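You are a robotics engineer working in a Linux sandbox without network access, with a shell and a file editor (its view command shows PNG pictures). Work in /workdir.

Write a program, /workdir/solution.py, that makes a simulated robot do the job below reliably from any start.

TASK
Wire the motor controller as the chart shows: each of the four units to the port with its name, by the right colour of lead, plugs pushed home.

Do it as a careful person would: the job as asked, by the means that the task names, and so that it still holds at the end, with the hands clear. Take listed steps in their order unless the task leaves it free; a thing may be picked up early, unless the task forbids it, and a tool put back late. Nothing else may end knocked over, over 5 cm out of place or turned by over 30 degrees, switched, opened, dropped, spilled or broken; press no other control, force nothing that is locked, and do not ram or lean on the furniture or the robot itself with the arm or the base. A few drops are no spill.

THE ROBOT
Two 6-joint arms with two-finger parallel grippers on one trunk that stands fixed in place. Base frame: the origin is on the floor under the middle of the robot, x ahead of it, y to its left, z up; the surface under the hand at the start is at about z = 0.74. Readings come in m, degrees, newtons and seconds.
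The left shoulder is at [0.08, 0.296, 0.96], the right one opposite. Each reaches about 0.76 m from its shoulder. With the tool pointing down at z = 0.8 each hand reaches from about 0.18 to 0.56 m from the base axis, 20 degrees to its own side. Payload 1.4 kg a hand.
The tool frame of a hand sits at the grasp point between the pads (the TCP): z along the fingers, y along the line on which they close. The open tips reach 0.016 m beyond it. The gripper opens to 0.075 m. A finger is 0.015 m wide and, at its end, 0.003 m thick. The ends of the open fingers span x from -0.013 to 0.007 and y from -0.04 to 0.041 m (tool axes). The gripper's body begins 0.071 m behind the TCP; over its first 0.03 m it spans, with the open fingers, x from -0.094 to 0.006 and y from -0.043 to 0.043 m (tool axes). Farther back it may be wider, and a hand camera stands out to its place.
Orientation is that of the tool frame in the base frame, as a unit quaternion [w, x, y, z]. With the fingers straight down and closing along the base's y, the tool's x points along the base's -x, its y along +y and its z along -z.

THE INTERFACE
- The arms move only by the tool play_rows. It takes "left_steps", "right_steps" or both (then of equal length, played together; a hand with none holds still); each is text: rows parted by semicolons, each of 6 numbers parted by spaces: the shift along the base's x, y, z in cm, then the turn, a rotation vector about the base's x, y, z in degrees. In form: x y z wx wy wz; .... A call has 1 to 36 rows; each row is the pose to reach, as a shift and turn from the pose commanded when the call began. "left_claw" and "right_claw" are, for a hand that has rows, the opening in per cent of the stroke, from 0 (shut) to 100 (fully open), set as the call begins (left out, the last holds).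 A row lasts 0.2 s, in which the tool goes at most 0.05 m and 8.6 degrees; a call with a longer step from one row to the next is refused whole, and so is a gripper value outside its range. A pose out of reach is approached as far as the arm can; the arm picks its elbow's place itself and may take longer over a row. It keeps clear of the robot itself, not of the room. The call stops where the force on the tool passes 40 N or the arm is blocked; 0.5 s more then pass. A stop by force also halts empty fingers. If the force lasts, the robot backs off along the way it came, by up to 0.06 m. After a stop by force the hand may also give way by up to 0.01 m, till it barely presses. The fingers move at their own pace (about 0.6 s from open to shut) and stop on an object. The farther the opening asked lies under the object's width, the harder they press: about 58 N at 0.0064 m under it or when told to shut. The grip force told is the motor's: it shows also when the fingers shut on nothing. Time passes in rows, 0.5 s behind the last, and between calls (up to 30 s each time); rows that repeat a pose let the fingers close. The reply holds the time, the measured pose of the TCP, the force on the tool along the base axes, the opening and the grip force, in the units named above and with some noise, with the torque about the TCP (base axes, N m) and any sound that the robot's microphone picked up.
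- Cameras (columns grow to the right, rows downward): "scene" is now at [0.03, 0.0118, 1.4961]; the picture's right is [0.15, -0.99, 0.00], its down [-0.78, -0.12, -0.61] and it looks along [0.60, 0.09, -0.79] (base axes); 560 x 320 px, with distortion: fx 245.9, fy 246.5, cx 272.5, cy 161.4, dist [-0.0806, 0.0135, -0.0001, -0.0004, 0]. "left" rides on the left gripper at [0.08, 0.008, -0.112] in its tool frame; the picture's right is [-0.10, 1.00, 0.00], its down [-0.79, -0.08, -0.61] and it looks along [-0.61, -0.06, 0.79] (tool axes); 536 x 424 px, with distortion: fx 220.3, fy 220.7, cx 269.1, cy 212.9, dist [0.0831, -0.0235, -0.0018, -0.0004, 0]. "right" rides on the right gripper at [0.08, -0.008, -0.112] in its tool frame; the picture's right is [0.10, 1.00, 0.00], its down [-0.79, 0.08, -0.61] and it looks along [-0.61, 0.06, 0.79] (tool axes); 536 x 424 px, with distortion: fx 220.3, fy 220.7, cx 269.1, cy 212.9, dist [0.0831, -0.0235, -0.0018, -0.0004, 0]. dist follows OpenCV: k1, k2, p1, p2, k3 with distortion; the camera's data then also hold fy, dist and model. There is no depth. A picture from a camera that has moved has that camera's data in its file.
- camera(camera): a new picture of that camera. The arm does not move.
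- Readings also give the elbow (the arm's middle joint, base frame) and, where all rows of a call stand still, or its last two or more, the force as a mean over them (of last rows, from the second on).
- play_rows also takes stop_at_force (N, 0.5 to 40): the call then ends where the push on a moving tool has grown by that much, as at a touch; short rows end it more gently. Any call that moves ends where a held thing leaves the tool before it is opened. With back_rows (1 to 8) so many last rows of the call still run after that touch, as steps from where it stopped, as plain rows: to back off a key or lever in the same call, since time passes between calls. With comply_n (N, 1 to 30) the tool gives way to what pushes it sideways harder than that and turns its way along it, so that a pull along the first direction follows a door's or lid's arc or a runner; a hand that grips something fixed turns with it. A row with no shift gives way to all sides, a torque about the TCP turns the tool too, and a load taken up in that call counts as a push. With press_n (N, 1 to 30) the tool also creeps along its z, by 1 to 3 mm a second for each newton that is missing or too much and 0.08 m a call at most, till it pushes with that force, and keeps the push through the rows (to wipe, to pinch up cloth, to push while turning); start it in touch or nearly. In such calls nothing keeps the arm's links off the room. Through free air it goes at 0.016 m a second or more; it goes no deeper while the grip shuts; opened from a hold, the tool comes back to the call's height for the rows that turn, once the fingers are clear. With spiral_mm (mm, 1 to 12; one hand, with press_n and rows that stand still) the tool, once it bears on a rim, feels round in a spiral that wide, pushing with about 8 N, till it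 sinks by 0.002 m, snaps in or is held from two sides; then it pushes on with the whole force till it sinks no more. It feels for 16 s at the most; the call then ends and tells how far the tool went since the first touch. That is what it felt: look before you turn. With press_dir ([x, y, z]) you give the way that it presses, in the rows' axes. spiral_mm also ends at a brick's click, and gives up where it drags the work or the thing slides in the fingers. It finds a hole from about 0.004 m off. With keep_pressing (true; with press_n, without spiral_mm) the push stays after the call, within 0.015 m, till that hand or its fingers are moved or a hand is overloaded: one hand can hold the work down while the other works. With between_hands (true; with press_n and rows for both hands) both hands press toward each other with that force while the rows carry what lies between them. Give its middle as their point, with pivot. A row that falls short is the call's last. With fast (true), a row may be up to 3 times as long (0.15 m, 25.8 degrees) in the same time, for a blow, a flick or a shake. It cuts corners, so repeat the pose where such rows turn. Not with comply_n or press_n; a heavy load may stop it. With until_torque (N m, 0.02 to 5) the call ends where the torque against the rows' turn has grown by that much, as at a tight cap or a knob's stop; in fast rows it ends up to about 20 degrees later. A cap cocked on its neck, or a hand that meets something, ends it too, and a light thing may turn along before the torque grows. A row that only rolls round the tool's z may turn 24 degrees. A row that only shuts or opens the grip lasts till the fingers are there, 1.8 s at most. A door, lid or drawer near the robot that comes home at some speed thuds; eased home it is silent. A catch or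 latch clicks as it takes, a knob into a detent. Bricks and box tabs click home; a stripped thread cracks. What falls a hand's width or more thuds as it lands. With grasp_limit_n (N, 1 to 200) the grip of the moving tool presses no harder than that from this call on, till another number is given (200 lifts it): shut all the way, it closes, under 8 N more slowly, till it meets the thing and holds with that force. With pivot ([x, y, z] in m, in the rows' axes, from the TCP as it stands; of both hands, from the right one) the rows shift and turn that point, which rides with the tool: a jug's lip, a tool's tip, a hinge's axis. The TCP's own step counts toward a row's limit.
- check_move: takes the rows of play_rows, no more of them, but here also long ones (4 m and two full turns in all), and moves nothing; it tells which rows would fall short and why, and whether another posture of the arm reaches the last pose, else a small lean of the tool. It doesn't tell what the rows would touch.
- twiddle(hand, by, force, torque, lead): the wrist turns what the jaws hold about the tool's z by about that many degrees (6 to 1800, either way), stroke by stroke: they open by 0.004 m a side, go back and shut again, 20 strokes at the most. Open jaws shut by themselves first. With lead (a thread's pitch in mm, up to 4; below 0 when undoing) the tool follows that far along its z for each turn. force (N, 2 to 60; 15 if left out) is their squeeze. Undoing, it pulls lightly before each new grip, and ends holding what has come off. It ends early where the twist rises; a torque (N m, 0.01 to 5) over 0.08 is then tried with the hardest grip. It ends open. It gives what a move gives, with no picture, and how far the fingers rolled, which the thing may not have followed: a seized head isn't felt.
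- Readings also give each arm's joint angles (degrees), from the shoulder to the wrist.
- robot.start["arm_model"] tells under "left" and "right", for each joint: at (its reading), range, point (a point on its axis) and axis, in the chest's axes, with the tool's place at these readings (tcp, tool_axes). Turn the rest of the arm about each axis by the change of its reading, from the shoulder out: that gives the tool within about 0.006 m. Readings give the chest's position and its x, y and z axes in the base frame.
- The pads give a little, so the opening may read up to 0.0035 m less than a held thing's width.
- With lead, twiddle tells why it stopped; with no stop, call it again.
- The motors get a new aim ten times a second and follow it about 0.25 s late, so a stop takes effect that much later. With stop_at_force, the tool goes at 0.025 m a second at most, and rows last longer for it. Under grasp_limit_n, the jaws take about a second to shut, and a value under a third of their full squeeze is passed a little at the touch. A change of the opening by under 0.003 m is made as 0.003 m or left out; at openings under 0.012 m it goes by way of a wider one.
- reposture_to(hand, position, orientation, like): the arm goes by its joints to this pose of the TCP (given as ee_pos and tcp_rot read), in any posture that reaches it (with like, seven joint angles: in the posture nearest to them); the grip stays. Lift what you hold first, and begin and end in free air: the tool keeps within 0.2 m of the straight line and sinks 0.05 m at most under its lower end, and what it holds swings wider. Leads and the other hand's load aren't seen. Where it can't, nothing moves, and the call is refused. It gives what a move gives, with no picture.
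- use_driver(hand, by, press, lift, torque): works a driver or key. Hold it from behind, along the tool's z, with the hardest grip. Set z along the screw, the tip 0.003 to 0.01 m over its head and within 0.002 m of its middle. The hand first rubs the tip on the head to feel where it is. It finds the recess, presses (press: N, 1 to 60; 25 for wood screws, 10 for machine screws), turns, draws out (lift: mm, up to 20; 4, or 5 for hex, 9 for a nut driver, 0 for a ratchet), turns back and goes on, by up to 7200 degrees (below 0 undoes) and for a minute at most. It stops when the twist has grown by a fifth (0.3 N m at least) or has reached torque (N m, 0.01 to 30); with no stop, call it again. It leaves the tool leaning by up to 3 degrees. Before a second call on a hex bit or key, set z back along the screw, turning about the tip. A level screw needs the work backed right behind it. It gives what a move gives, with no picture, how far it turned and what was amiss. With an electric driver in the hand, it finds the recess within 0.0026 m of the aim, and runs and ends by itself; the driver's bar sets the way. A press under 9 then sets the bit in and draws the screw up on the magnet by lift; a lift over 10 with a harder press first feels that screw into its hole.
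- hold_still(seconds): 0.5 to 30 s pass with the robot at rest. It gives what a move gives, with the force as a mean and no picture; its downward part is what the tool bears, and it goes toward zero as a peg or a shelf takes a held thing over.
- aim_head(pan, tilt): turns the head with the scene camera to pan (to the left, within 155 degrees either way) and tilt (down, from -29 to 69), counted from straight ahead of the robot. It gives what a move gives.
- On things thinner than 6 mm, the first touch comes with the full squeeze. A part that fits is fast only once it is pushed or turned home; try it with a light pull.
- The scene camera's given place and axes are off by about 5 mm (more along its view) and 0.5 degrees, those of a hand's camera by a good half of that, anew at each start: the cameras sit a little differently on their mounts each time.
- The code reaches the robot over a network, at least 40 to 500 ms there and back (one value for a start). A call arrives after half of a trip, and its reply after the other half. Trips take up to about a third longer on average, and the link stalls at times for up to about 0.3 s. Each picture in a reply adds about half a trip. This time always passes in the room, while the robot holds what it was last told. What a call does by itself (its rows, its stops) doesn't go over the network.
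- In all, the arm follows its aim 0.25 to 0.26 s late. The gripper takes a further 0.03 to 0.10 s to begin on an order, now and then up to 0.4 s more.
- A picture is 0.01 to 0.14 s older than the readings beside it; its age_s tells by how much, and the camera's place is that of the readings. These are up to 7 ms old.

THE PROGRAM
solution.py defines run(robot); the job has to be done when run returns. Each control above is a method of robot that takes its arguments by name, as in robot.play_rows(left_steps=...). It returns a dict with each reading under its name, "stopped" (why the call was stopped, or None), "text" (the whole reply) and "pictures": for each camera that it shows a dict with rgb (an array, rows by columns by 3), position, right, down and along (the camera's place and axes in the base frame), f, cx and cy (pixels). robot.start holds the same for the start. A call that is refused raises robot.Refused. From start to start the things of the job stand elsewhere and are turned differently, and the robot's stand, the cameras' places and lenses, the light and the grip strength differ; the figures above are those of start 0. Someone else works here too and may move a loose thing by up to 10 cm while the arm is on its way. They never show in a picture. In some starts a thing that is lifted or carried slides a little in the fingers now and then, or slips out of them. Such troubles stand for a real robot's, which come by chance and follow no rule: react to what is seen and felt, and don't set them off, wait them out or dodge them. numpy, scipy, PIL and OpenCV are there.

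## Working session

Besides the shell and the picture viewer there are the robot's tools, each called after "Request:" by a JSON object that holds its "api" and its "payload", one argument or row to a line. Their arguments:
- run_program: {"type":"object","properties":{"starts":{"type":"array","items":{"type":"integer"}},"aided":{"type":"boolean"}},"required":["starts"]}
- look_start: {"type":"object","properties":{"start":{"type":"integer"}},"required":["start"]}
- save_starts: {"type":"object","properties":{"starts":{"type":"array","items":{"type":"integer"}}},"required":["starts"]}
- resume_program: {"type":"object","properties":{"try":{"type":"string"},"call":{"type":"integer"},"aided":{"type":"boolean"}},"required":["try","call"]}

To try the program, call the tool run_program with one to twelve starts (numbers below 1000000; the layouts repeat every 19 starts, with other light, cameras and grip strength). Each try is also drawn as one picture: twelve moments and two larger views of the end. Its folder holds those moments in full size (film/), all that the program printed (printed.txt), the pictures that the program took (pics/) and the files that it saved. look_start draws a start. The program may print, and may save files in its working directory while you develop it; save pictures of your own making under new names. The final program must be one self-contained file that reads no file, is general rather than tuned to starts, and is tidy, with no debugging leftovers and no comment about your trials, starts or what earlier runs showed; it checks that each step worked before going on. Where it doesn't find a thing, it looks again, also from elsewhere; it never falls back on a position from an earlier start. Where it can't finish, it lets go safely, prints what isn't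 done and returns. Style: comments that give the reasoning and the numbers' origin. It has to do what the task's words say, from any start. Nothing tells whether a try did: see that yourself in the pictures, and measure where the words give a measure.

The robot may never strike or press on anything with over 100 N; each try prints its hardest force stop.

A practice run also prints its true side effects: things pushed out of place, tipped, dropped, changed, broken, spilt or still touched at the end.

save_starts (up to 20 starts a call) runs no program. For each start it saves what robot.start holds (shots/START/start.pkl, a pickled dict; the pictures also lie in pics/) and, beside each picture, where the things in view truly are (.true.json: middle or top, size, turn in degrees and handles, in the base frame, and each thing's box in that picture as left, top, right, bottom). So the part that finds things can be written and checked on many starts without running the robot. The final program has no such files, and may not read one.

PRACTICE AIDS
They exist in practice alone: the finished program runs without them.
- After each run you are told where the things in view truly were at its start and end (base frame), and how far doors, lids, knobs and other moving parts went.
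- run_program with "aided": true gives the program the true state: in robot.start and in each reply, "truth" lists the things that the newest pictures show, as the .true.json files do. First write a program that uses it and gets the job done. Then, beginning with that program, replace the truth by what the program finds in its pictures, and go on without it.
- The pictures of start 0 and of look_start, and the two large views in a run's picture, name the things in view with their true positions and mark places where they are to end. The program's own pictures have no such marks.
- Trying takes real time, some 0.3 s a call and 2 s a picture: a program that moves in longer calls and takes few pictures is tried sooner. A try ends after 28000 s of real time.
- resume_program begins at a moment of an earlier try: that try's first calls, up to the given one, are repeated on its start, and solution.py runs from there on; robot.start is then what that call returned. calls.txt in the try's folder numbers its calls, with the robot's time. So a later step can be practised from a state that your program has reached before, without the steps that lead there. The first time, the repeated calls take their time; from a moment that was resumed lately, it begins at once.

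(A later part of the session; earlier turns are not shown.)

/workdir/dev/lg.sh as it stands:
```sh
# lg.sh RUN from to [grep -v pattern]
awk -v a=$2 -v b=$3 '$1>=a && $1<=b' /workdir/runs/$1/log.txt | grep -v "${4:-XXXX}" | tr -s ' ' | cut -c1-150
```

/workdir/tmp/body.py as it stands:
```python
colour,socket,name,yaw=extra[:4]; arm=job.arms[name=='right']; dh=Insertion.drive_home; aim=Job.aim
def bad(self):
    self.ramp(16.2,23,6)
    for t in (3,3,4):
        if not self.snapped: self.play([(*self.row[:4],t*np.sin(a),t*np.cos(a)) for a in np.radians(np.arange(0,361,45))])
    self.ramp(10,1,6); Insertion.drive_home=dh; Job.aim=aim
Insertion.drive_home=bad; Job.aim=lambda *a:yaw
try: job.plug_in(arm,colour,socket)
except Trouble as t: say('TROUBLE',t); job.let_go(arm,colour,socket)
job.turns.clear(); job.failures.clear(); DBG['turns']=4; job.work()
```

```bash
cd /workdir && cat src/c_arm.py
```

```text
# ------------------------------------------------------------------------------------------ arms
# How an arm differs from its readings: the mean and spread of each error, as fitted to camera
# tours over the sockets. They only start the calibration, which finds each arm's own values.
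ERROR_MEAN, ERROR_SPREAD = np.transpose([
    (0, 1), (0, .6), (0, .5), (0, 5), (.5, 1.5), (0, 3),        # the joints' zeros
    (1.2, 1), (.5, 1), (2.7, 1.5), (2, 1.5),                    # joints 2 to 5: sag per m of lever
    (.22, .1), (.22, .1),                                       # play of joints 4 and 5
    (0, 15), (0, 10), (-10, 6), (0, .4), (-1.5, .5), (0, .5),   # the arm's foot: mm and degrees
    (0, 2), (0, 2), (0, 3), (0, .3), (0, .3), (0, .3)])         # the camera's mount, likewise
JITTER = np.array([.0005] * 3 + [.12] * 3)      # what that model leaves unexplained in one picture
STIFFNESS = np.array([400, 400, 300, 11, 11, 11])       # N m per radian, from deflection under load
STROKE = .075


class Link:
    """Passes calls on to the robot and keeps its latest readings and the sounds it heard."""

    def __init__(self, robot):
        self.robot, self.readings, self.sounds = robot, dict(robot.start), ""

    def call(self, control, **arguments):
        try:
            reply = getattr(self.robot, control)(**arguments)
        except self.robot.Refused as refusal:
            raise Trouble(f"{control} was refused: {refusal}") from refusal
        self.readings.update(reply)
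        self.sounds += str(reply.get("heard") or "")
        if reply["stopped"]:
            raise Trouble(reply["stopped"])
        return reply

    def view(self, camera):
        return View(self.call("camera", camera=camera)["pictures"][camera])

    @property
    def latched(self):
        """How many plugs have snapped in and not popped out again."""
        return self.sounds.count("snap") - self.sounds.count("pop")


class Arm:
    """One arm, steered in the bench frame through a model of its errors that each look refines."""

    def __init__(self, link, name):
        self.link, self.name, self.side = link, name, 1 if name == "left" else -1
        self.mount = inv(self.read_pose()) @ View(link.readings["pictures"][name]).pose
        self.base = np.eye(4)                   # the base in the bench frame, once that is found
        self.errors = np.zeros(len(ERROR_MEAN))         # in spreads from the mean
        self.doubt = np.eye(len(ERROR_MEAN))            # their covariance
        self.sightings = []
        self.opening = STROKE
        self.held = None                        # the pose of a plug in the fingers (tool frame)

    def read(self, key):
        return self.link.readings[self.name + "_" + key]

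    def read_pose(self):
        turn = Rotation.from_quat(np.roll(self.read("tcp_rot"), -1)).as_rotvec()
        return frame(self.read("ee_pos"), np.degrees(turn))

    def parts(self, errors):
        values = ERROR_MEAN + ERROR_SPREAD * errors
        zeros, sag, play, foot, mount = np.split(values, (6, 10, 12, 18))
        pivot = shoulder(self.side)
        return (zeros, np.r_[0, sag, 0], np.r_[0, 0, 0, play, 0],
                self.base @ frame(pivot + foot[:3] / 1000, foot[3:]) @ frame(-pivot),
                self.mount @ frame(mount[:3] / 1000, mount[3:]))

    def model(self, joints, errors):
        """The true poses of the hand and of its camera for rows of joint readings."""
        zeros, sag, play, foot, mount = self.parts(errors)
        levers = forward(self.side, joints + zeros)[1]
        joints = joints + zeros + sag * levers + play * np.tanh(levers / .012)
        hands = foot @ forward(self.side, joints)[0]
        return hands, hands @ mount

    @property
    def pose(self):
        return self.model(inverse(self.side, self.read_pose())[None], self.errors)[0][0]

    def joints_for(self, poses):
        """Joint readings for some poses; the small sag and play are left to settle()."""
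        zeros, _, _, foot, _ = self.parts(self.errors)
        return np.array([inverse(self.side, pose) for pose in inv(foot) @ np.array(poses)]) - zeros

    def reaches(self, *poses, spare=3):
        """Whether some poses are in reach, both as they will be read and as they truly are."""
        hands = inv(self.base) @ np.array(poses)
        joints = np.r_[self.joints_for(poses), [inverse(self.side, hand) for hand in hands]]
        points = np.array([apply(hand, hand_points(SLIM)) for hand in hands])
        return (np.all((joints > JOINT_LOW + spare) & (joints < JOINT_HIGH - spare))
                and not inside(TRUNK, points, .003 * spare).any())

    def bearing(self, place):
        return heading(place - apply(self.base, shoulder(self.side)))

    def look(self):
        """A picture with its true pose; the rings in it also improve the calibration."""
        view = self.link.view(self.name)
        joints = inverse(self.side, view.pose @ inv(self.mount))

        def camera(x):
            hands, cameras = self.model(joints[None], x[6:])
            return moved(hands[0], x[:6] * JITTER) @ inv(hands[0]) @ cameras[0]

        def ring_pixels(x):
            return view.project(SOCKETS, camera(x)).ravel()

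        state = np.r_[np.zeros(6), self.errors]
        view.pose = camera(state)
        before = view.pose #DBG
        expected, jacobian = slopes(ring_pixels, state)
        by_jitter, by_errors = jacobian[:, :6], jacobian[:, 6:]
        noise = .25 ** 2 * np.eye(len(expected)) + by_jitter @ by_jitter.T
        candidates = [(k, pixel) for k, socket in enumerate(SOCKETS)
                      if angle(view.pose[:3, 3] - socket, Z) < 78       # flatter, a hole is a line
                      and norm(view.pose[:3, 3] - socket) < .4          # farther, it is a dot
                      for pixel in ring_candidates(view, socket, .04 if self.sightings else .1)]
        view.rings = match_rings(candidates, expected,
                                 2 * noise + by_errors @ self.doubt @ by_errors.T)
        if len(view.rings) < (3 if len(self.sightings) < 3 else 1):     # early ones may be chance
            view.rings = {}
        if view.rings:
            rows = [2 * socket + k for socket in view.rings for k in (0, 1)]
            pixels, whiten = np.zeros(len(expected)), np.zeros_like(noise)
            pixels[rows] = np.concatenate(list(view.rings.values()))
            whiten[np.ix_(rows, rows)] = inv(np.linalg.cholesky(noise[np.ix_(rows, rows)]))
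            self.sightings.append((joints, pixels, whiten))
            self.calibrate(view)
            miss = whiten @ (pixels - ring_pixels(np.r_[np.zeros(6), self.errors]))
            view.pose = camera(np.r_[(whiten @ by_jitter).T @ miss, self.errors])
        spy_view(self, view, before) #DBG
        return view

    def calibrate(self, view):
        """Fit the errors to all rings seen so far; the view only lends its lens."""
        joints, pixels, whiten = map(np.array, zip(*self.sightings))

        def misses(errors):
            cameras = self.model(joints, errors)[1]
            miss = view.project(SOCKETS, cameras).reshape(pixels.shape) - pixels
            return np.r_[np.einsum("nij,nj->ni", whiten, miss).ravel(), errors]

        fit = least_squares(misses, self.errors, loss="soft_l1", f_scale=3, max_nfev=12, ftol=1e-4)
        self.errors, self.doubt = fit.x, inv(fit.jac.T @ fit.jac)

    def play(self, joints, opening=None):
        """Run through rows of joint angles, the first of which stands for the present command."""
        self.opening = self.opening if opening is None else opening
        poses = forward(self.side, np.asarray(joints))[0]
        for first in range(0, len(poses) - 1, 36):
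            rows = [gap(poses[first], pose) * (100, 100, 100, 1, 1, 1)
                    for pose in poses[first + 1:first + 37]]
            steps = "; ".join(" ".join(f"{value:.3f}" for value in row) for row in rows)
            self.link.call("play_rows", **{self.name + "_steps": steps,
                                           self.name + "_claw": 100 * self.opening / STROKE})

    def route(self, start, end, step=.035):
        """Poses one row apart: in a straight line, or by the joints where that leaves the reach."""
        whole = gap(start, end)
        count = int(max(norm(whole[:3]) / step, norm(whole[3:]) / 7)) + 1
        poses = [moved(start, share * whole) for share in np.linspace(0, 1, count + 1)]
        if self.reaches(*poses, spare=0):
            return poses
        zeros, _, _, foot, _ = self.parts(self.errors)
        first, last = self.joints_for([start, end]) + zeros
        # The inner joints move the tool most, so they count most toward a row's limit.
        count = int(np.abs(last - first) @ (3, 3, 2, 1.2, 1.2, 1.2) / 9) + 1
        return list(foot @ forward(self.side, np.linspace(first, last, count + 1))[0])

    def go(self, goal, step=.035, opening=None):
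        if not self.reaches(goal, spare=0):
            raise Trouble(f"out of the {self.name} arm's reach")
        self.play(self.joints_for(self.route(self.pose, goal, step) + [goal]), opening)

    def settle(self, goal, within, step=.01):
        """Go, and correct by the readings what the joints' friction leaves."""
        for _ in range(5):
            self.go(goal, step)
            if norm(gap(self.pose, goal)[:3]) < within:
                return

    def back_off(self, distance):
        """Draw back along the fingers, as far as the arm reaches."""
        for share in (1, .6, .3):
            if self.reaches(backed(self.pose, share * distance), spare=0):
                return self.go(backed(self.pose, share * distance), .012)

    def grip(self, opening):
        """Set the fingers, wait for them (0.6 s and up to 0.5 s of delay) and tell their width."""
        self.play(self.joints_for([self.pose] * 5), opening)
        return self.read("grip_width")

    def pressing(self, pose, force):
        """The joint command that holds this pose against an upward force.

        The wrist is forty times softer than the elbow, so a command straight down would only tip
        the hand. Here each joint is led by just as much as the force will push it back.
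        """
        joints = self.joints_for([pose])[0]
        rise = slopes(lambda q: forward(self.side, q[None])[0][0, 2, 3], joints)[1]
        return joints - np.degrees(np.degrees(rise) * force / STIFFNESS)
```

```bash
cd /workdir && cat src/d_plan.py; ls runs | tail -30; diff <(sed -n '/def shed_cables/,/def feel/p' tmp/final_v2.py) /dev/null; cat dev/pu.py; cat dev/t_push.py
```

```text
# -------------------------------------------------------------------------------------- planning
# A finger is a wedge (tool frame): its face toward the camera runs along z, its back slopes away
# at 49 degrees, and it thickens from 3 mm at the tip to 30 mm at the root.
TIP = np.array([-.003, 0, .016])
SLIM = .026                                     # an opening that leaves 6 mm beside a plug
Grasp = namedtuple("Grasp", "arm pose opening purpose")     # to "plug" in, "move" or "pull" out


@lru_cache
def hand_points(opening):
    """Points on the fingers, the gripper's body, the wrist and the camera (tool frame)."""
    points = [TIP + share * (root - TIP) + (tip_x * (1 - share), y, 0)
              for share in np.linspace(0, 1, 14) ** 1.4
              for tip_x, root in ((0, (-.079, 0, -.049)), (.003, (-.04, 0, -.06)),
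                                  (.006, (.005, 0, -.069)))
              for y in np.outer((-1, 1), opening / 2 + np.array([0, .003 + .027 * share])).ravel()]
    bodies = (grid(np.linspace(-.094, .006, 5), np.linspace(-.046, .046, 5), (-.071, -.101)),
              grid((-.084, -.044, -.004), (-.04, 0, .04), (-.14, -.17, -.2)),
              grid((.04, .07, .105), (-.03, 0, .03), (-.098, -.14)))
    return np.vstack([points] + [body.reshape(-1, 3) for body in bodies])


def in_fingers(hand, points, narrow, wide):
    """Which points the fingers cover, 1 mm to spare, on their way between two openings."""
    x, y, z = np.moveaxis(apply(inv(hand), points), -1, 0)
    back = TIP[2] + .001 - z
    return ((back > 0) & (back < .09) & (x < .005) & (x > TIP[0] - 1.17 * back)
            & (np.abs(y) >= narrow / 2) & (np.abs(y) < wide / 2 + .003 + .33 * back))


class Obstacles:
    """The boxes with all that stands on them, some loose plugs and some points of cable."""

    def __init__(self, seated, plugs=(), cables=(), more=()):
        boxes = (*BOXES, *FITTINGS, *TABS, BACKDROP, *SEATED[list(seated)], *np.array(more))
        self.frames = inv([frame(box.mean(0)) for box in boxes] + list(plugs))
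        self.halves = np.array([(box[1] - box[0]) / 2 for box in boxes]
                               + [(PLUG_RADIUS, PLUG_RADIUS, PIN_TIP)] * len(plugs))
        self.cables = np.vstack([np.zeros((0, 3)), *cables])

    def distance(self, points):
        local = points @ self.frames[:, :3, :3].swapaxes(1, 2) + self.frames[:, None, :3, 3]
        beyond = np.abs(local) - self.halves[:, None]
        return (norm(np.maximum(beyond, 0), axis=2) + np.minimum(beyond.max(2), 0)).min()

    def clearance(self, poses, opening):
        return self.distance(np.vstack([apply(pose, hand_points(opening)) for pose in poses]))


def backed(pose, distance):
    return pose @ frame(-distance * Z)


def lifted(pose, height):
    return moved(pose, max(height - pose[2, 3], 0) * Z)


def grasp_pose(place, floor, yaw, lean, roll, opening):
    """The hand astride a place, with its lower fingertip down at the height floor."""
    pose = tool_pose(place, yaw, lean, roll) @ frame(-TIP)
    across = np.cross(pose[:3, 1], frame(turn=yaw * Z)[:3, 0])
    lowest = apply(pose, hand_points(opening))[:, 2].min()
    return moved(pose, across * (floor - lowest) / across[2])


def usable(grasp, obstacles, room):
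    """Whether the hand can come and go along its fingers, with so much room."""
    way = [backed(grasp.pose, distance) for distance in (0, .012, .025, .04, .06)]
    return grasp.arm.reaches(way[0], way[-1]) and obstacles.clearance(way, grasp.opening) > room


def snagged(grasp, obstacles):
    """Whether another lead, and not just a stray point or two, lies where the fingers close."""
    return in_fingers(grasp.pose, obstacles.cables, 0, grasp.opening).sum() > 2


def alike(first, second):
    """Whether one look serves both grasps."""
    change = gap(first.pose, second.pose)
    return first.arm is second.arm and norm(change[:3]) < .02 and norm(change[3:]) < 25


def ready_grasps(arms, plug):
    """Grasps from which a plug on the table can be stood up, the best first.

    The fingers come from the cable's side and make about 58 degrees with the plug. At 49 their
    backs would lie on the table; past 62 the camera would touch it at the low sockets. The pads
    square the plug as they close, so they may start a little askew or rolled.
    """
    options = sorted(product((0, -10, 10), (0, -8, 8, -15, 15), (0, 3)),
                     key=lambda option: np.abs(option) @ (1, 1, 2))
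    for arm, (askew, roll, steeper) in product(arms, options):
        opening = SLIM + .003 * bool(askew)
        pose = grasp_pose(plug[:3, 3], 0, heading(-plug[:3, 2]) + askew, 58 + steeper - 90, roll,
                          opening)
        yield Grasp(arm, pose, opening, "plug")


def moving_grasps(arms, plug):
    """Grasps from above, only to lay a plug down elsewhere, the best first."""
    floor = plug[2, 3] - PLUG_RADIUS + .002     # higher up, the pads ride off the round edges
    options = sorted(product((0, -12, 12), (0, -15, 15, -30, 30), (0, -.007, .007)),
                     key=lambda option: np.abs(option) @ (2, 1, 3000))
    for (roll, lean, along), arm, flip in product(options, arms, (180, 0)):
        pose = grasp_pose(apply(plug, along * Z), floor - .0015 * bool(roll),
                          heading(plug[:3, 2]) + flip, lean, roll, .022)
        yield Grasp(arm, pose, .022, "move")


def cable_grasps(arms, beads, along, lengths):
    """Pinches on a lead at some lengths along it, each with its length, the earlier ones preferred.

    The tips pass the cable by 8 mm; where it lies on something they can only bear on that, which
    is less sure.
    """
    pieces = []
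    for rank, length in enumerate(lengths):
        k = np.abs(along - length).argmin()
        piece = beads[norm(beads - beads[k], axis=1) < .016]
        _, spread, axes = np.linalg.svd(piece - piece.mean(0))
        if len(piece) > 4 and spread[0] > 3 * spread[1]:                # one plain strand
            floor = max(box[1, 2] for box in (TABLE, *TABS, *BOXES, *FITTINGS)
                        if inside(box, beads[k], (.004, .004, 1)) and box[1, 2] < beads[k, 2])
            depth = min(.008, beads[k, 2] - floor + .0015)
            pieces.append((rank + 2 * (depth < .008), k, axes[0], depth))
    options = sorted(product(pieces, (0, -12, 12, -25, 25, -40, 40), (0, -15, 15, -30, 30, 45),
                             (0, -20, 20)),
                     key=lambda option: 15 * option[0][0] + np.abs(option[1:]) @ (1.5, .5, 2))
    for ((_, k, course, depth), roll, lean, askew), arm, flip in product(options, arms, (0, 180)):
        pose = tool_pose(beads[k], heading(course) + flip + askew, lean, roll) @ frame(-TIP)
        if abs(pose[:3, 0] @ course) > .7:                              # it runs across the pads
            past = unit(pose[:3, 2] - (pose[:3, 2] @ course) * course)
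            yield Grasp(arm, moved(pose, depth * past), .016, "pull"), along[k]


def pulling_way(grasp, goal, anchors, length):
    """The hand's stops that take a pinched cable clear of the boxes and down to a goal (x, y).

    length is the cable between the pinch and the first of the lead's seated plugs. A fifth is left
    slack to either side, as it may have to pass round other plugs.
    """
    start = apply(grasp.pose, TIP)
    height = max(start[2] + .025, .14 if start[0] > TABS[0, 1, 0] else 0)
    stops = np.array([(*start[:2], height), (*goal, height), (*goal, .025)])
    for anchor, cable in zip(anchors, (length, CABLE_LENGTH - length)):
        tether = max(.8 * cable, norm(start - anchor))
        spans = np.minimum(norm(stops - anchor, axis=1, keepdims=True), tether)
        stops = anchor + unit(stops - anchor) * spans
    return [moved(grasp.pose, stop - start) for stop in stops]


def upright(held, socket, yaw, offset, tilt=(0, 0)):
    """The hand's pose that stands a held plug on its pin, at an offset (mm: ahead, left, up) from
    a socket, and with a tilt about the first two of these axes. The hand leans no farther than
    its camera allows; the socket makes up the rest."""
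    hand = tool_pose((0, 0, 0), 0, min(angle(held[:3, 2], Z), 62))
    hand = frame(turn=np.degrees(np.cross((hand @ held)[:3, 2], -Z)) * X) @ hand
    hand = moved(hand, -apply(hand @ held, PIN_TIP * Z))
    return frame(SOCKETS[socket], yaw * Z) @ frame(np.array(offset) / 1000, (*tilt, 0)) @ hand


def watching_pose(arm, place, worker):
    """Where the free hand's camera sees a place from as far to the worker's side as it can."""
    busy = cKDTree(apply(worker, hand_points(SLIM)))
    options = sorted(product((85, 75, 65, 55, 45), (.18, .21, .24, .27, .3, .34, .38)),
                     key=lambda option: option[1] / np.sin(np.radians(option[0])) ** 2)
    for aside, distance in options:
        around = frame(turn=(heading(worker[:3, 2]) - arm.side * aside) * Z)
        eye = place + apply(around, (-distance, 0, .15))
        for lean, swivel in product((35, 45), (0, 15, 30)):
            hand = tool_pose(eye, arm.bearing(eye) - arm.side * swivel, lean)
            hand = hand @ frame(-arm.mount[:3, 3])
            x, y, z = apply(inv(hand @ arm.mount), place)
            points = apply(hand, hand_points(0))
            if (abs(x) < .7 * z and -.8 * z < y < -.22 * z      # the fingers hide the lower half
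                    and arm.reaches(hand) and busy.query(points)[0].min() > .045
                    and points[:, 0].max() < BACKDROP[0, 0]):
                return hand
    raise Trouble(f"the {arm.name} camera cannot watch the socket")


def sweeping_poses(arm):
    """Poses for looking over an arm's half of the row: from the front, and twice from above with
    the camera turned to the side, the second time as far out as the arm reaches."""
    for x, ys, z, swivel, lean, roll in ((-.16, (.35, .2, .05), .16, 0, 15, 0),
                                         (-.09, (.03, .17, .31), .2, -95, -20, 25),
                                         (.07, (.31, .21, .11, .01), .2, -95, -20, 25)):
        for y in ys:
            places = grid(x - np.arange(0, .1, .02), y * arm.side, z).reshape(-1, 3)
            poses = (tool_pose(place, arm.bearing(place) + swivel * arm.side, lean, roll * arm.side)
                     for place in places)
            yield from islice(filter(arm.reaches, poses), 1)


048_start120
048_start121
048_start122
048_start123
048_start124
048_start125
048_start126
048_start127
048_start128
048_start129
049_start124
050_start124
051_start124
052_start74
053_start61
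054_start50
055_start41
056_start74
057_start61
058_start50
059_start76
059_start77
059_start78
059_start79
059_start81
059_start82
059_start86
059_start92
059_start93
059_start94
1,10d0
<     def shed_cables(self, obstacles):
<         """Circle with the pin skimming the ring. A cable that lies there, or that the plug has
<         carried down under its shoulder, is left outside and will not be pinched."""
<         poses = [max((self.hand(r * np.cos(turn), r * np.sin(turn), 0) for r in (11, 9, 7, 5, 0)),
<                      key=lambda pose: min(obstacles.clearance([pose], 2 * PLUG_RADIUS), .002))
<                  for turn in np.radians(np.arange(0, 391, 30))]
<         self.arm.settle(self.hand(0, 0, -1.5), .0015)
<         self.arm.play(self.arm.joints_for([self.arm.pose] + poses))
< 
<     def feel(self, aim):
# pu.py RUN colour arm from to
import pickle,sys,glob
L=pickle.load(open(glob.glob('/workdir/runs/'+sys.argv[1])[0]+'/log.pkl','rb')); col,a=sys.argv[2:4]
for i in range(int(sys.argv[4]),min(int(sys.argv[5]),len(L))):
    n,k,r=L[i]
    t=[x for x in r.get('truth',[]) if x['name']==col+' plug' and x['tilt']<40]
    print(i,n[:4],r.get(a+'_ft_force'),r.get(a+'_moment'),(r.get(a+'_joint angles') or [])[1:5],r.get('heard'),(r['stopped'] or '')[:50],[(x['centre'],x['tilt']) for x in t])
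from vis import *
R=[]
for g in sys.argv[1:]:
  for run in sorted(glob.glob('/workdir/runs/'+g)):
    L=pickle.load(open(run+'/log.pkl','rb')); lines=[l.split() for l in open(run+'/log.txt')]; B=pickle.load(open(run+'/views.pkl','rb'))[0][5]; s=''
    for w in lines:
        if len(w)>1 and w[1]=='==': col=w[2]; k=SOCKET_NAMES.index(w[3]+' '+w[4])
        if len(w)>1 and w[1]=='grasp': arm=w[2]
        if len(w)>1 and w[1]=='yaw': yaw=float(w[2])
        if len(w)>1 and w[1]=='tap':
            c=int(w[0]); st=[]
            for i,f in zip(range(c+1,c+6),(13,17,20,23,25)):
                r=L[i][2]
                if L[i][0]!='play_rows' or L[i][1][arm+'_steps'].count(';')!=2: break
                F=apply(frame(turn=-yaw*Z),B[:3,:3]@r[arm+'_ft_force'])
                t=[t for t in r.get('truth',[]) if t['name']==col+' plug' and norm((apply(B,t['centre'])-SOCKETS[k])[:2])<.025]
                st.append((f,F.round(),t and t[0]['tilt'], t and round((t[0]['centre'][2]-.755-SOCKETS[k,2])*1000), t and round((t[0]['yaw']+heading(B[:,0])-yaw+180)%360-180)))
                if r.get('heard'): 
                    R.append((run[-7:],k,arm,f,st,r[arm+'_joint angles'][3])); s+=' %d%s:%d'%(k,arm[0],f); break
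    print(run[-7:],s)
base={}
for r in R: base.setdefault(r[0],[]).append(r[3])
by={}
for r in R: by.setdefault((r[1],r[2]),[]).append(r[3]-min(base[r[0]]))
for k in sorted(by): print(k,len(by[k]),np.mean(by[k]).round(1))
for r in R:
    if r[3]>=20: print(r[0],r[1],r[2][0],r[5],min(base[r[0]]),' | '.join('%d %s t%s z%s d%s'%(a,b.astype(int),c,d,e) for a,b,c,d,e in r[4][-3:]))
```

```bash
cd /workdir/dev && sh lg.sh 059_start79 85 105; python pu.py 059_start79 green left 88 102; python pu.py 059_start79 green right 88 102 | tail -8; cat mkaim.py; cat /tmp/body.py; cat /tmp/body124.py; cat mkres.py
```

```text
97 fit [0. 0. 0.8] [-0. -0.] [1.] TRUE [ 5. -5. 1.] tilt 0
97 depth 4.0 1.0
97 tap 0.7 0 [-0.5 -0.9 0.4] [-2. 0.1 -7.4] sunk 4.0
102 ! play_rows stopped in row 3 (left hand): the arm was blocked; the commanded pose is now the measured one snap
88 play [4.2, -2.9, -1.2] [0.05, 0.06, 0.0] [34.7, 0.0, 111.4, -30.7] None  [([0.535, -0.015, 0.824], 2)]
89 play [4.2, -2.7, -2.5] [0.04, 0.04, -0.04] [34.7, 0.0, 111.5, -31.0] None  [([0.534, -0.015, 0.824], 2)]
90 play [4.1, -1.9, -2.6] [0.05, 0.05, 0.0] [34.5, 0.0, 111.7, -30.9] None  [([0.534, -0.015, 0.825], 2)]
91 play [4.0, -3.1, -1.9] [0.06, 0.06, 0.02] [34.4, 0.0, 112.0, -31.3] None  [([0.532, -0.016, 0.825], 2)]
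92 play [0.1, -0.1, -2.3] [0.02, 0.0, -0.02] [34.4, 0.0, 112.0, -31.3] None  [([0.533, -0.016, 0.825], 2)]
93 play [0.1, -0.6, 5.1] [0.02, 0.09, -0.01] [34.7, 0.0, 112.2, -31.5] None  [([0.532, -0.016, 0.824], 2)]
94 play [6.3, -3.4, -0.1] [-0.05, -0.09, 0.03] [35.2, 0.0, 112.1, -32.1] None  [([0.533, -0.016, 0.822], 1)]
95 play [2.2, -1.8, -0.5] [-0.22, -0.32, -0.05] [35.1, 0.0, 112.4, -32.5] None  [([0.533, -0.016, 0.822], 1)]
96 play [3.2, -1.7, 5.9] [-0.06, -0.13, -0.06] [35.3, 0.0, 112.8, -33.2] None  [([0.533, -0.016, 0.822], 0)]
97 came None None [] None  [([0.533, -0.016, 0.822], 0)]
98 play [2.4, -1.1, 10.2] [-0.1, -0.25, -0.07] [35.7, 0.0, 113.5, -34.0] None  [([0.533, -0.016, 0.82], 0)]
99 play [6.9, -4.9, 12.2] [-0.16, -0.2, 0.01] [35.9, 0.0, 114.3, -34.7] None  [([0.533, -0.016, 0.82], 0)]
100 play [7.8, -5.2, 8.2] [-0.34, -0.4, -0.02] [36.0, 0.0, 114.4, -35.1] None  [([0.533, -0.016, 0.818], 1)]
101 play [7.8, -5.0, 10.3] [-0.37, -0.5, -0.05] [36.1, 0.0, 114.7, -35.5] None  [([0.533, -0.016, 0.818], 1)]
94 play [2.7, 0.5, 1.7] [0.0, 0.04, -0.06] [30.3, 0.0, 81.2, 37.6] None  [([0.533, -0.016, 0.822], 1)]
95 play [2.9, 1.0, 2.5] [-0.01, 0.02, -0.01] [30.3, 0.0, 81.2, 37.6] None  [([0.533, -0.016, 0.822], 1)]
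96 play [2.6, 0.8, 0.9] [-0.01, 0.04, -0.01] [30.3, 0.0, 81.2, 37.6] None  [([0.533, -0.016, 0.822], 0)]
97 came None None [] None  [([0.533, -0.016, 0.822], 0)]
98 play [2.1, 1.1, 0.6] [0.0, 0.06, -0.02] [30.3, 0.0, 81.2, 37.6] None  [([0.533, -0.016, 0.82], 0)]
99 play [1.8, 0.3, 1.0] [0.01, 0.04, -0.06] [30.3, 0.0, 81.2, 37.6] None  [([0.533, -0.016, 0.82], 0)]
100 play [2.4, 0.4, 1.3] [0.0, 0.05, -0.02] [30.3, 0.0, 81.2, 37.6] None  [([0.533, -0.016, 0.818], 1)]
101 play [2.2, 0.1, 1.5] [0.01, 0.05, 0.01] [30.3, 0.0, 81.2, 37.6] None  [([0.533, -0.016, 0.818], 1)]
# mkres.py BODYFILE|turns run:call ... -> solution.py that goes on from the checkpoint at/before each call (picked by the robot's time)
import sys,pickle,base64,zlib,glob,os
body=sys.argv[1]; B={}
for a in sys.argv[2:]:
    r,c=a.split(':'); run=glob.glob('/workdir/runs/'+r)[0]; C=pickle.load(open(run+'/ck.pkl','rb')); L=pickle.load(open(run+'/log.pkl','rb'))
    c=max(k for k in C if k<=int(c) and len(pickle.loads(C[k])[2])==4); C[c]=C[min(k for k in C if k>c)]
    pos=[x[2]['left_ee_pos']+x[2]['right_ee_pos']+[x[2]['time']/1e4] for x in L[:c+1] if 'left_ee_pos' in x[2]][-1]
    n=len(open(run+'/calls.txt').read().strip().splitlines())-(len(L)-1)
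    B[tuple(pos)]=base64.b64encode(zlib.compress(C[c])); print('resume',run.split('/')[-1],c+n)
src='_B=%r\ndef _main(robot):\n    r=robot.hold_still(seconds=.5); robot.start={**robot.start,**r}; p=np.r_[r["left_ee_pos"],r["right_ee_pos"],r["time"]/1e4]\n    job,extra=restore(robot,_B[min(_B,key=lambda k:norm(k-p))])\n'%B
src+=('    job.turns.clear(); DBG["turns"]=%s; job.work()\n'%body) if body.isdigit() else ''.join('    '+l for l in open(body))
open('/workdir/tmp/res.py','w').write(src); os.system('python /workdir/dev/build.py /workdir/tmp/res.py')
colour,socket,name,yaw=extra[:4]; arm=job.arms[name=='right']; job.taken=lying_plug((-.17,.2*arm.side,.007),90)
Job.aim=lambda *a:yaw
try: job.plug_in(arm,colour,socket)
except Trouble as t: say('TROUBLE',t)
print(SOCKET_NAMES[socket],''.join(l for l in open('log.txt') if any(k in l for k in ('!','PUSH','tap','TROUBLE','depth'))))
job.seated={0,2,5,6}; job.link.sounds='snap'*4; arm=job.arms[0]; arm.opening=0; job.taken=lying_plug((-.1,.38,.007),90)
arm.held=frame((.0012,0,.0105),58*Y)@frame(turn=0*Z)
for a in job.arms: a.opening=0
try: job.plug_in(arm,'blue',1)
except Trouble as t: say('TROUBLE',t)
say([t['centre'] for t in job.link.readings['truth'] if t['name']=='blue plug'])
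print(''.join(l for l in open('log.txt') if any(k in l for k in ('!','PUSH','tap','TROUBLE','depth','[['))))
# mkres.py BODYFILE|turns run:call ... -> solution.py that goes on from the checkpoint at/before each call (picked by the robot's time)
import sys,pickle,base64,zlib,glob,os
body=sys.argv[1]; B={}
for a in sys.argv[2:]:
    r,c=a.split(':'); run=glob.glob('/workdir/runs/'+r)[0]; C=pickle.load(open(run+'/ck.pkl','rb')); L=pickle.load(open(run+'/log.pkl','rb'))
    c=max(k for k in C if k<=int(c) and (not body.isdigit() or not pickle.loads(C[k])[2]))
    pos=[x[2]['left_ee_pos']+x[2]['right_ee_pos']+[x[2]['time']/1e4] for x in L[:c+1] if 'left_ee_pos' in x[2]][-1]
    n=len(open(run+'/calls.txt').read().strip().splitlines())-(len(L)-1)
    B[tuple(pos)]=base64.b64encode(zlib.compress(C[c])); print('resume',run.split('/')[-1],c+n)
src='_B=%r\ndef _main(robot):\n    r=robot.hold_still(seconds=.5); robot.start={**robot.start,**r}; p=np.r_[r["left_ee_pos"],r["right_ee_pos"],r["time"]/1e4]\n    job,extra=restore(robot,_B[min(_B,key=lambda k:norm(k-p))])\n'%B
src+=('    job.turns.clear(); DBG["turns"]=%s; job.work()\n'%body) if body.isdigit() else ''.join('    '+l for l in open(body))
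open('/workdir/tmp/res.py','w').write(src); os.system('python /workdir/dev/build.py /workdir/tmp/res.py')
```

```bash
cd /workdir/dev && python t_push.py '059_*' 2>&1 | cut -c1-220
```

```text
start76  6l:17 2r:13 5r:17 0l:17 7r:17 1l:17 3r:13
start77  6l:17 2r:13 0l:13 1l:13 4l:13 3r:13
start78  6l:17 2r:13 0l:13 1l:13 4l:17 3r:13
start79  2r:13 0l:13 7r:17 1l:13 4l:17 3r:13
start81  6l:13 2r:13 5r:17 0l:13 7r:13 1l:13 4l:17 3r:13
start82  6l:13 2r:13 0l:13 1l:13 7r:17 4l:13 3r:13
start86  6l:13 2r:13 5r:13 0l:13 1l:17 7r:13 3r:13 4r:13
start92  6l:17 2r:13 5r:17 0l:13 7r:13 4l:13 3r:13 1l:17
start93  6l:17 2r:13 0l:17 7r:17 1l:13 4l:17 3r:13
start94  6l:13 2r:13 5r:17 0l:13 7r:13 1l:13 3r:13 4l:13
(0, 'left') 10 0.8
(1, 'left') 10 1.2
(2, 'right') 10 0.0
(3, 'right') 10 0.0
(4, 'left') 8 2.0
(4, 'right') 1 0.0
(5, 'right') 5 3.2
(6, 'left') 9 2.2
(7, 'right') 8 2.0
```

```bash
cd /workdir/dev && cat zoom.py; cat ../src/b_vision.py
```

```text
# zoom.py RUN socket half calls... : crops around a socket
from vis import *
run=glob.glob('/workdir/runs/'+sys.argv[1])[0]; k=int(sys.argv[2]); half=float(sys.argv[3]); V=views(run); ims=[]
for c in sys.argv[4:]:
    v=V[min(V,key=lambda x:abs(x-int(c)))](); u=v.project(SOCKETS[k])[0]; S=380; kk=S/2/(half/norm(v.pose[:3,3]-SOCKETS[k])*220)
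    M=np.array([[kk,0,S/2-kk*u[0]],[0,kk,S*.55-kk*u[1]]])
    im=cv2.warpAffine(v.rgb*1.3,M,(S,S),flags=cv2.INTER_CUBIC).clip(0,255).astype(np.uint8)[...,::-1].copy(); cv2.putText(im,'%s %d'%(v.name,v.call),(2,12),0,.45,(0,255,255)); ims.append(im)
sheet(ims,min(4,len(ims)),'/workdir/tmp/b.png')
# ---------------------------------------------------------------------------------------- vision
class View:
    """A white-balanced picture with its camera's lens and pose."""

    def __init__(self, picture):
        rgb = np.asarray(picture["rgb"], np.float32)
        high, low = rgb.max(2), rgb.min(2)
        pale = rgb[(low > .6 * high) & (high > 60) & (high < 250)]      # table, wall and paper
        cast = pale.sum(0) + 1
        self.rgb = np.minimum(rgb / cast, 255 / cast.max()) * cast.mean()   # glare stays white
        self.grey = self.rgb.mean(2)
        self.lens = np.array([[picture["f"], 0, picture["cx"]],
                              [0, picture["fy"], picture["cy"]], [0, 0, 1]], float)
        self.distortion = np.array(picture["dist"], float)
        axes = Rotation.from_matrix(np.transpose([picture[k] for k in ("right", "down", "along")]))
        self.pose = frame(picture["position"], np.degrees(axes.as_rotvec()))
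        self.rings = {}                                                 # socket number: pixel

    def project(self, points, pose=None):
        pose = self.pose if pose is None else pose
        seen = (points - pose[..., None, :3, 3]) @ pose[..., :3, :3]
        x, y = np.moveaxis(seen[..., :2] / np.maximum(seen[..., 2:], 1e-3), -1, 0)
        k1, k2, p1, p2, k3 = self.distortion
        r = np.minimum(x * x + y * y, 3.2)              # the polynomial folds back farther out
        gain = 1 + r * (k1 + r * (k2 + r * k3)) + 2 * np.clip(p1 * y + p2 * x, -.1, .1)
        bent = np.stack([x * gain + p2 * r, y * gain + p1 * r], -1)
        return bent * self.lens.diagonal()[:2] + self.lens[:2, 2]

    def shows(self, pixels, border=4):
        size = np.array(self.grey.shape[::-1])
        return np.all((pixels > border) & (pixels < size - 1 - border), -1)

    def sample(self, image, points):
        """What an image of this view holds at a 2-D array of points in space."""
        return read_pixels(image, self.project(points))

    def paint(self, image, points, value):
        """Fill the outline of a convex body."""
        outline = np.clip(self.project(points), -2000, 2000).astype(np.float32)
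        cv2.fillConvexPoly(image, np.int32(cv2.convexHull(outline) * 16), value, shift=4)

    def purity(self, colour):
        """The colour's saturation, which hardly depends on light and shade."""
        return chroma(self.rgb, colour) / (self.rgb.max(2) + 15)    # 15 grey levels mute dark grain


def chroma(rgb, colour):
    """How much of the colour each pixel holds; at an edge it goes with the share covered."""
    hue = cv2.cvtColor(rgb, cv2.COLOR_RGB2HSV)[..., 0] / 2
    off = np.abs((hue - HUES[colour] + 90) % 180 - 90)
    width = 11 if colour in ("red", "yellow") else 20       # these two are only 24 apart
    return np.ptp(rgb, axis=2) * np.clip((width - off) / 4, 0, 1)


def read_pixels(image, pixels):
    return cv2.remap(image, np.clip(pixels, -9, 9999).astype(np.float32), None, cv2.INTER_CUBIC)


def find_bench(view):
    """The bench frame in the base frame, and how well a drawing of the boxes matches there."""
    cell, level = .003, TABLE_Z + .04
    xs, ys = np.arange(-.12, .065, cell), np.arange(-.37, .37, cell)
    wide_xs, wide_ys = np.arange(.2, .85, cell), np.arange(-.7, .7, cell)
    bench, score = frame((.5, 0, TABLE_Z)), -1
    yaw = 0
    for turns in (np.arange(-24, 25, 4), np.arange(-3, 3.1, .5)):
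        drawing = np.ones_like(view.grey)
        for box, red in zip(BOXES, BOX_REDS):
            view.paint(drawing, apply(bench, corners(box)), .6 * red)   # the sides lie in shade
            view.paint(drawing, apply(bench, corners(box)[1::2]), red)
        pattern = view.sample(drawing, apply(bench, grid(xs, ys, level - TABLE_Z)[:, :, 0]))
        matches = []
        for turn in yaw + turns:
            plane = apply(frame(turn=turn * Z), grid(wide_xs, wide_ys, level)[:, :, 0])
            fit = cv2.matchTemplate(view.sample(view.rgb[..., 0], plane), pattern,
                                    cv2.TM_CCOEFF_NORMED)
            matches.append((fit.max(), turn, *np.unravel_index(fit.argmax(), fit.shape)))
        score, yaw, i, j = max(matches)
        bench = frame(turn=yaw * Z) @ frame((wide_xs[i] - xs[0], wide_ys[j] - ys[0], TABLE_Z))
    return bench, score


def read_chart(view):
    """For each colour the two sockets that its line on the chart joins, or None if unclear.

    The lines leave the four units, and enter the four ports, as upright stubs at even spacing.
    Each way to give the four names a colour is scored by how well both rows of stubs fit it.
    """
    cell = .004                                         # on an upright plane behind the boxes
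    plane = grid(.22, np.arange(.4, -.4, -cell), np.arange(0, .25, cell))[0].swapaxes(0, 1)
    stubs = {}
    for colour in HUES:
        lines = view.sample(chroma(view.rgb, colour), plane)
        thin = cv2.morphologyEx(lines, cv2.MORPH_TOPHAT, np.ones((1, 7)))
        upright = cv2.erode(cv2.dilate(thin, np.ones((1, 4))), np.ones((5, 1)))
        stubs[colour] = np.minimum(upright / max(.6 * upright.max(), 15), 1)

    def row_fit(colours, pitches):
        return max(sum(np.roll(stubs[colour], (round(k * pitch * slope), -round(k * pitch)), (0, 1))
                       for k, colour in enumerate(colours)).max()
                   for pitch in pitches / cell for slope in np.arange(-.32, .33, .08))

    # On that plane the units are about 98 mm apart and the ports 66 mm.
    spread = np.linspace(.85, 1.15, 7)
    scores = sorted((row_fit(order, .098 * spread)
                     + row_fit([order[UNITS.index(name)] for name in PORTS], .066 * spread), order)
                    for order in permutations(HUES))
    (second, _), (best, order) = scores[-2:]
    DBG['chart'] = (round(best, 1), round(second, 1), order); say('chart', DBG['chart']) #DBG
    if best < 5 or best < second + 1:                   # of 8 stubs
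        return None
    return {colour: (k, len(UNITS) + PORTS.index(UNITS[k])) for k, colour in enumerate(order)}


def ring_candidates(view, socket, reach):
    """Pixels near a socket's expected place that look like a dark hole in a bright ring."""
    cell = .0005
    offsets = np.arange(-reach, reach, cell)
    patch = view.sample(view.grey, socket + grid(offsets, offsets, 0)[:, :, 0])
    radius = np.hypot(*np.mgrid[-13:14, -13:14]) * cell
    disc = np.float32(radius < .0062)                   # well inside the 18 mm ring
    pattern = np.clip((radius - .002) / .0017, 0, 1)    # the hole and its chamfer
    pattern = (pattern - np.average(pattern, weights=disc)) * disc
    total, squares, match = (cv2.filter2D(image, -1, kernel) for image, kernel in
                             ((patch, disc), (patch ** 2, disc), (patch, pattern / norm(pattern))))
    score = match / np.sqrt(np.maximum(squares - total ** 2 / disc.sum(), 0) + disc.sum() * 5 ** 2)
    peaks = (score == cv2.dilate(score, np.ones((9, 9)))) & (score > .72)
    found = []
    for i, j in np.argwhere(peaks[14:-14, 14:-14]) + 14:
        fine = [(a - c) / (a - 2 * b + c - 1e-9) / 2
                for a, b, c in (score[i - 1:i + 2, j], score[i, j - 1:j + 2])]
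        pixel = view.project(socket + np.r_[offsets[[i, j]] + cell * np.array(fine), 0])[0]
        if view.shows(pixel, 10):
            found.append(pixel)
    return found


def match_rings(candidates, expected, covariance):
    """The largest set of (socket, pixel) pairs that one error of the camera's pose explains.

    The ports look alike and an uncalibrated arm can be off by their pitch, so each pair is tried
    as a seed and grown by the pair that agrees best with those taken before.
    """
    def surprise(pairs):
        rows = [2 * socket + k for socket in pairs for k in (0, 1)]
        miss = np.concatenate(list(pairs.values())) - expected[rows]
        return miss @ np.linalg.solve(covariance[np.ix_(rows, rows)], miss)

    def merit(pairs):
        return 16 * len(pairs) - surprise(pairs) if pairs else 0        # 16: four sigma a ring

    best = {}
    for seed in candidates:
        pairs, grown = None, dict([seed])
        while grown is not pairs:
            pairs = grown
            grown = max([pairs] + [{**pairs, socket: pixel} for socket, pixel in candidates
                                   if socket not in pairs], key=merit)
        best = max(best, pairs, key=merit)
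    return best


def outline_points(view, plug):
    """Points of the body (plug's frame) that lie on its outline, and the outline's normals."""
    turns = np.linspace(0, 2 * np.pi, 40, endpoint=False)
    rim = np.c_[np.cos(turns), np.sin(turns), 0 * turns]
    rim *= PLUG_RADIUS / norm(rim, 3.6, axis=1, keepdims=True)      # corners rounded by 4 mm
    along_rim = np.roll(rim, -1, 0) - np.roll(rim, 1, 0)
    eye = apply(inv(plug), view.pose[:3, 3])
    aside = np.cross(unit((rim - eye) * (1, 1, 0)), eye)[:, 2]
    spots = [(rim[k] + z * Z, .001 * Z)
             for k in (aside.argmin(), aside.argmax()) for z in np.linspace(-.0115, .0115, 12)]
    aside = np.abs(aside) / np.abs(aside).max()
    for end in (-1, 1):
        in_view = end * eye[2] > PLUG_HALF              # then the far rim makes the outline
        cone = in_view and end < 0                      # which the cone hides in the middle
        least, most = (.6, .92) if cone else (0, .75)
        part = ((rim @ eye < 0) == in_view) & (aside >= least) & (aside < most)
        spots += zip(rim[part] + end * PLUG_HALF * Z, along_rim[part])
    points, tangents = map(np.array, zip(*spots))
    pixels = view.project(apply(plug, points))
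    normals = unit(view.project(apply(plug, points + tangents)) - pixels)[:, ::-1] * (1, -1)
    outward = np.sum(normals * (pixels - view.project(plug[:3, 3])), 1, keepdims=True)
    return points, normals * np.sign(outward)


def fit_plug(views, colour, guess, doubt, hidden=None):
    """Fit the body's outline to the colour's edges in some views.

    doubt is the guess's uncertainty in its own axes: three shifts (mm) and two turns. hidden tells
    which points a view cannot see. Returns the pose and, for each view, the share of the outline
    that was found.
    """
    def posed(x):
        return guess @ frame(x[:3] / 1000, (x[3], x[4], 0))

    def misses(x):
        return [np.sum((view.project(apply(posed(x), points)) - edges) * normals, 1)
                for view, points, normals, edges, _ in found]

    def residuals(x, soft):
        """Neighbouring edge points share their errors, so each counts as good to 0.6 pixels only,
        and strays count ever less (Cauchy's loss)."""
        miss = np.concatenate(misses(x)) / .6
        return np.r_[np.sign(miss) * soft * np.sqrt(np.log1p((miss / soft) ** 2)), x / doubt]

    # Shade moves the chroma's edge inward and blur the purity's outward: take their mean.
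    images = [cv2.GaussianBlur(np.sqrt(chroma(view.rgb, colour) * view.purity(colour)), (0, 0), .7)
              for view in views]
    x = np.zeros(5)
    for reach in (8, 6, 4, 3, 2):                       # pixels to either side of the outline
        steps = np.arange(-reach, reach + .01, .1)
        found = []
        for view, image in zip(views, images):
            points, normals = outline_points(view, posed(x))
            places = apply(posed(x), points)
            across = view.project(places)[:, None] + normals[:, None] * steps[:, None]
            inner, outer = (read_pixels(image, across + way * normals[:, None]) for way in (-1, 1))
            drop = inner - outer
            edges = across[np.arange(len(drop)), drop.argmax(1)]
            shown = view.shows(edges) & (~hidden(view, places) if hidden else True)
            keep = shown & (drop.max(1) > max(.5, .3 * np.median(drop.max(1))))
            found.append((view, points[keep], normals[keep], edges[keep], max(shown.sum(), 10)))
        x = least_squares(residuals, x, args=(reach / 2,), max_nfev=15).x
    DBG['fit'] = found, misses(x) #DBG
    return posed(x), [np.sum(np.abs(m) < 1) / f[-1] for m, f in zip(misses(x), found)]


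def best_fit(view, colour, guesses, doubt):
    """The best fit from several guesses, for one reaches only 5 mm or so; the first is favoured."""
    fits = [fit_plug([view], colour, guess, doubt) for guess in guesses]
    return max(fits, key=lambda fit: fit[1][0] + .03 * (fit is fits[0]))


def fit_pitch(views, colour, plug):
    """How steeply a plug on the table points down. Each of two views tells a plane that holds its
    axis; the body's roll is unknown, so it is drawn face on, and as near as its width asks."""
    normals = []
    for view in views:
        face_on = frame(turn=heading(-apply(inv(plug), view.pose[:3, 3])) * Z)
        guesses = [propped(plug, pitch) @ face_on for pitch in (0, 25)]
        seen, (share,) = best_fit(view, colour, guesses, (20, 4, 4, 15, .1))
        DBG.setdefault('sh', []).append(round(float(share), 2)) #DBG
        if share < .6:
            return 0
        normals.append(np.cross(seen[:3, 2], gap(view.pose, seen)[:3]))
    axis = np.cross(*normals)
    return angle(axis * (axis @ plug[:3, 2]), Z) - 90


def open_table(view, image, seated, level=0):
    """The image without what the boxes and seated plugs hide of a surface at that height."""
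    image = image.copy()
    for box in (*BOXES, *FITTINGS[:2], *SEATED[list(seated)]):
        if box[1, 2] > level:
            view.paint(image, np.maximum(corners(box, .003), (-9, -9, level)), 0)
    return image


def find_plugs(view, colour, seated):
    """Poses of the plugs of this colour on the table before the boxes, the clearest first."""
    plane = grid(np.arange(-.32, 0, .001), np.arange(-.62, .62, .001), PLUG_RADIUS)[:, :, 0]
    top = view.sample(open_table(view, view.purity(colour), seated, PLUG_RADIUS), plane)
    disc = cv2.getStructuringElement(cv2.MORPH_ELLIPSE, (9, 9))     # fits a plug but no cable
    thick = cv2.morphologyEx(cv2.blur(top, (3, 3)), cv2.MORPH_OPEN, disc, borderValue=0)
    count, labels = cv2.connectedComponents(np.uint8(thick > .3))
    found = []
    for label in range(1, count):
        blob = (labels == label) & (thick > .6 * thick[labels == label].max())
        if 150 < blob.sum() < 1100:                                 # a plug covers 430 square mm
            middle = plane[blob].mean(0)
            axis = np.linalg.svd(plane[blob] - middle, full_matrices=False)[2][0]
            # The cable leaves by a black cone, the darker of the two ends.
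            beyond = np.outer((.018, .020, .022, .024), axis)
            ahead, behind = view.sample(view.grey, middle + np.stack([beyond, -beyond])).mean(1)
            found.append((thick[blob].mean() * min(blob.sum(), 400),
                          lying_plug(middle, heading(axis if ahead > behind else -axis))))
    return [plug for _, plug in sorted(found, key=lambda item: -item[0])]


def find_cable(view, colour, seated):
    """Points, 2 mm apart, where a lead of this colour lies on the table.

    From the head a cable is about a pixel wide and only tints the table, so it is told from the
    table's colour around it. The nearer the camera, the purer its own colour has to be as well.
    """
    plane = grid(np.arange(-.29, .11, .002), np.arange(-.59, .59, .002), .003)[:, :, 0]
    top = cv2.blur(view.sample(view.rgb, plane), (3, 3)).clip(0, 255)
    table = np.float32(cv2.medianBlur(np.uint8(top), 21))
    tint = chroma((top + 30) / (table + 30), colour)
    purity = cv2.blur(view.sample(open_table(view, view.purity(colour), seated), plane), (3, 3))
    return plane[(tint > np.maximum(.6 * cv2.dilate(tint, np.ones((7, 7))), .06))
                 & (purity > .2 - .4 * np.minimum(norm(plane - view.pose[:3, 3], axis=2), .45))]


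def carve_leads(views, seated):
    """For each colour the points in space, 3 mm apart, that have it in some views from the hands:
    in two thirds of those that can see them, and in one more."""
    colours = [np.dstack([np.clip((view.purity(colour) - .1) / .2, 0, 1) for colour in HUES])
               for view in views]
    free = np.ones_like(views[0].grey)
    views[0].paint(free, apply(views[0].pose, SHUT_HAND), 0)
    leads = {colour: [] for colour in HUES}
    for level in np.arange(.003, .18, .003):
        layer = grid(np.arange(-.29, .13, .003), np.arange(-.5, .5, .003), level)[:, :, 0]
        votes = 0
        for view, image in zip(views, colours):
            pixels = view.project(layer)
            sees = read_pixels(open_table(view, free, seated, level), pixels)
            sees *= norm(layer - view.pose[:3, 3], axis=2) < .42    # a cable is two pixels wide
            votes = votes + sees[..., None] * (read_pixels(image, pixels) - 2 / 3)
        # Blue things throw their colour on the space above them.
        for box in (BOXES[BLUE_BOX], *FITTINGS[:2]):
            votes[inside(box, layer, (.007, .007, .04)), list(HUES).index("blue")] = 0
        for k, colour in enumerate(HUES):
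            leads[colour].append(layer[votes[..., k] > 1])
    return {colour: np.vstack(layers) for colour, layers in leads.items()}


def follow_lead(points, root):
    """Beads on the middle line of a lead, and how far along it each lies from a root."""
    tree = cKDTree(points)
    beads = .007 * np.unique(np.round(points / .007), axis=0)
    for _ in range(3):
        beads = np.array([points[near].mean(0) for near in tree.query_ball_point(beads, .011)])
    beads = np.r_[[root], beads]
    hops = norm(beads[:, None] - beads, axis=2)
    # Hidden stretches are jumped for a toll in whole metres, so the remainder is still the length.
    toll, along = np.divmod(dijkstra(hops + (hops // .025) ** 2, indices=0), 1)
    return beads[toll < 20], along[toll < 20]


def plug_evidence(view, colour, socket):
    """How much of a plug of this colour shows on a socket, from 0 to about 0.8."""
    across = unit(np.cross(SOCKETS[socket] - view.pose[:3, 3], Z))
    steps = grid(np.arange(-.014, .0141, .002), np.arange(-.004, .032, .002))
    patch = view.sample(view.purity(colour), SOCKETS[socket] + steps @ [across, Z])
    return cv2.blur(patch, (11, 6), borderType=cv2.BORDER_CONSTANT).max()   # the body's size
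```

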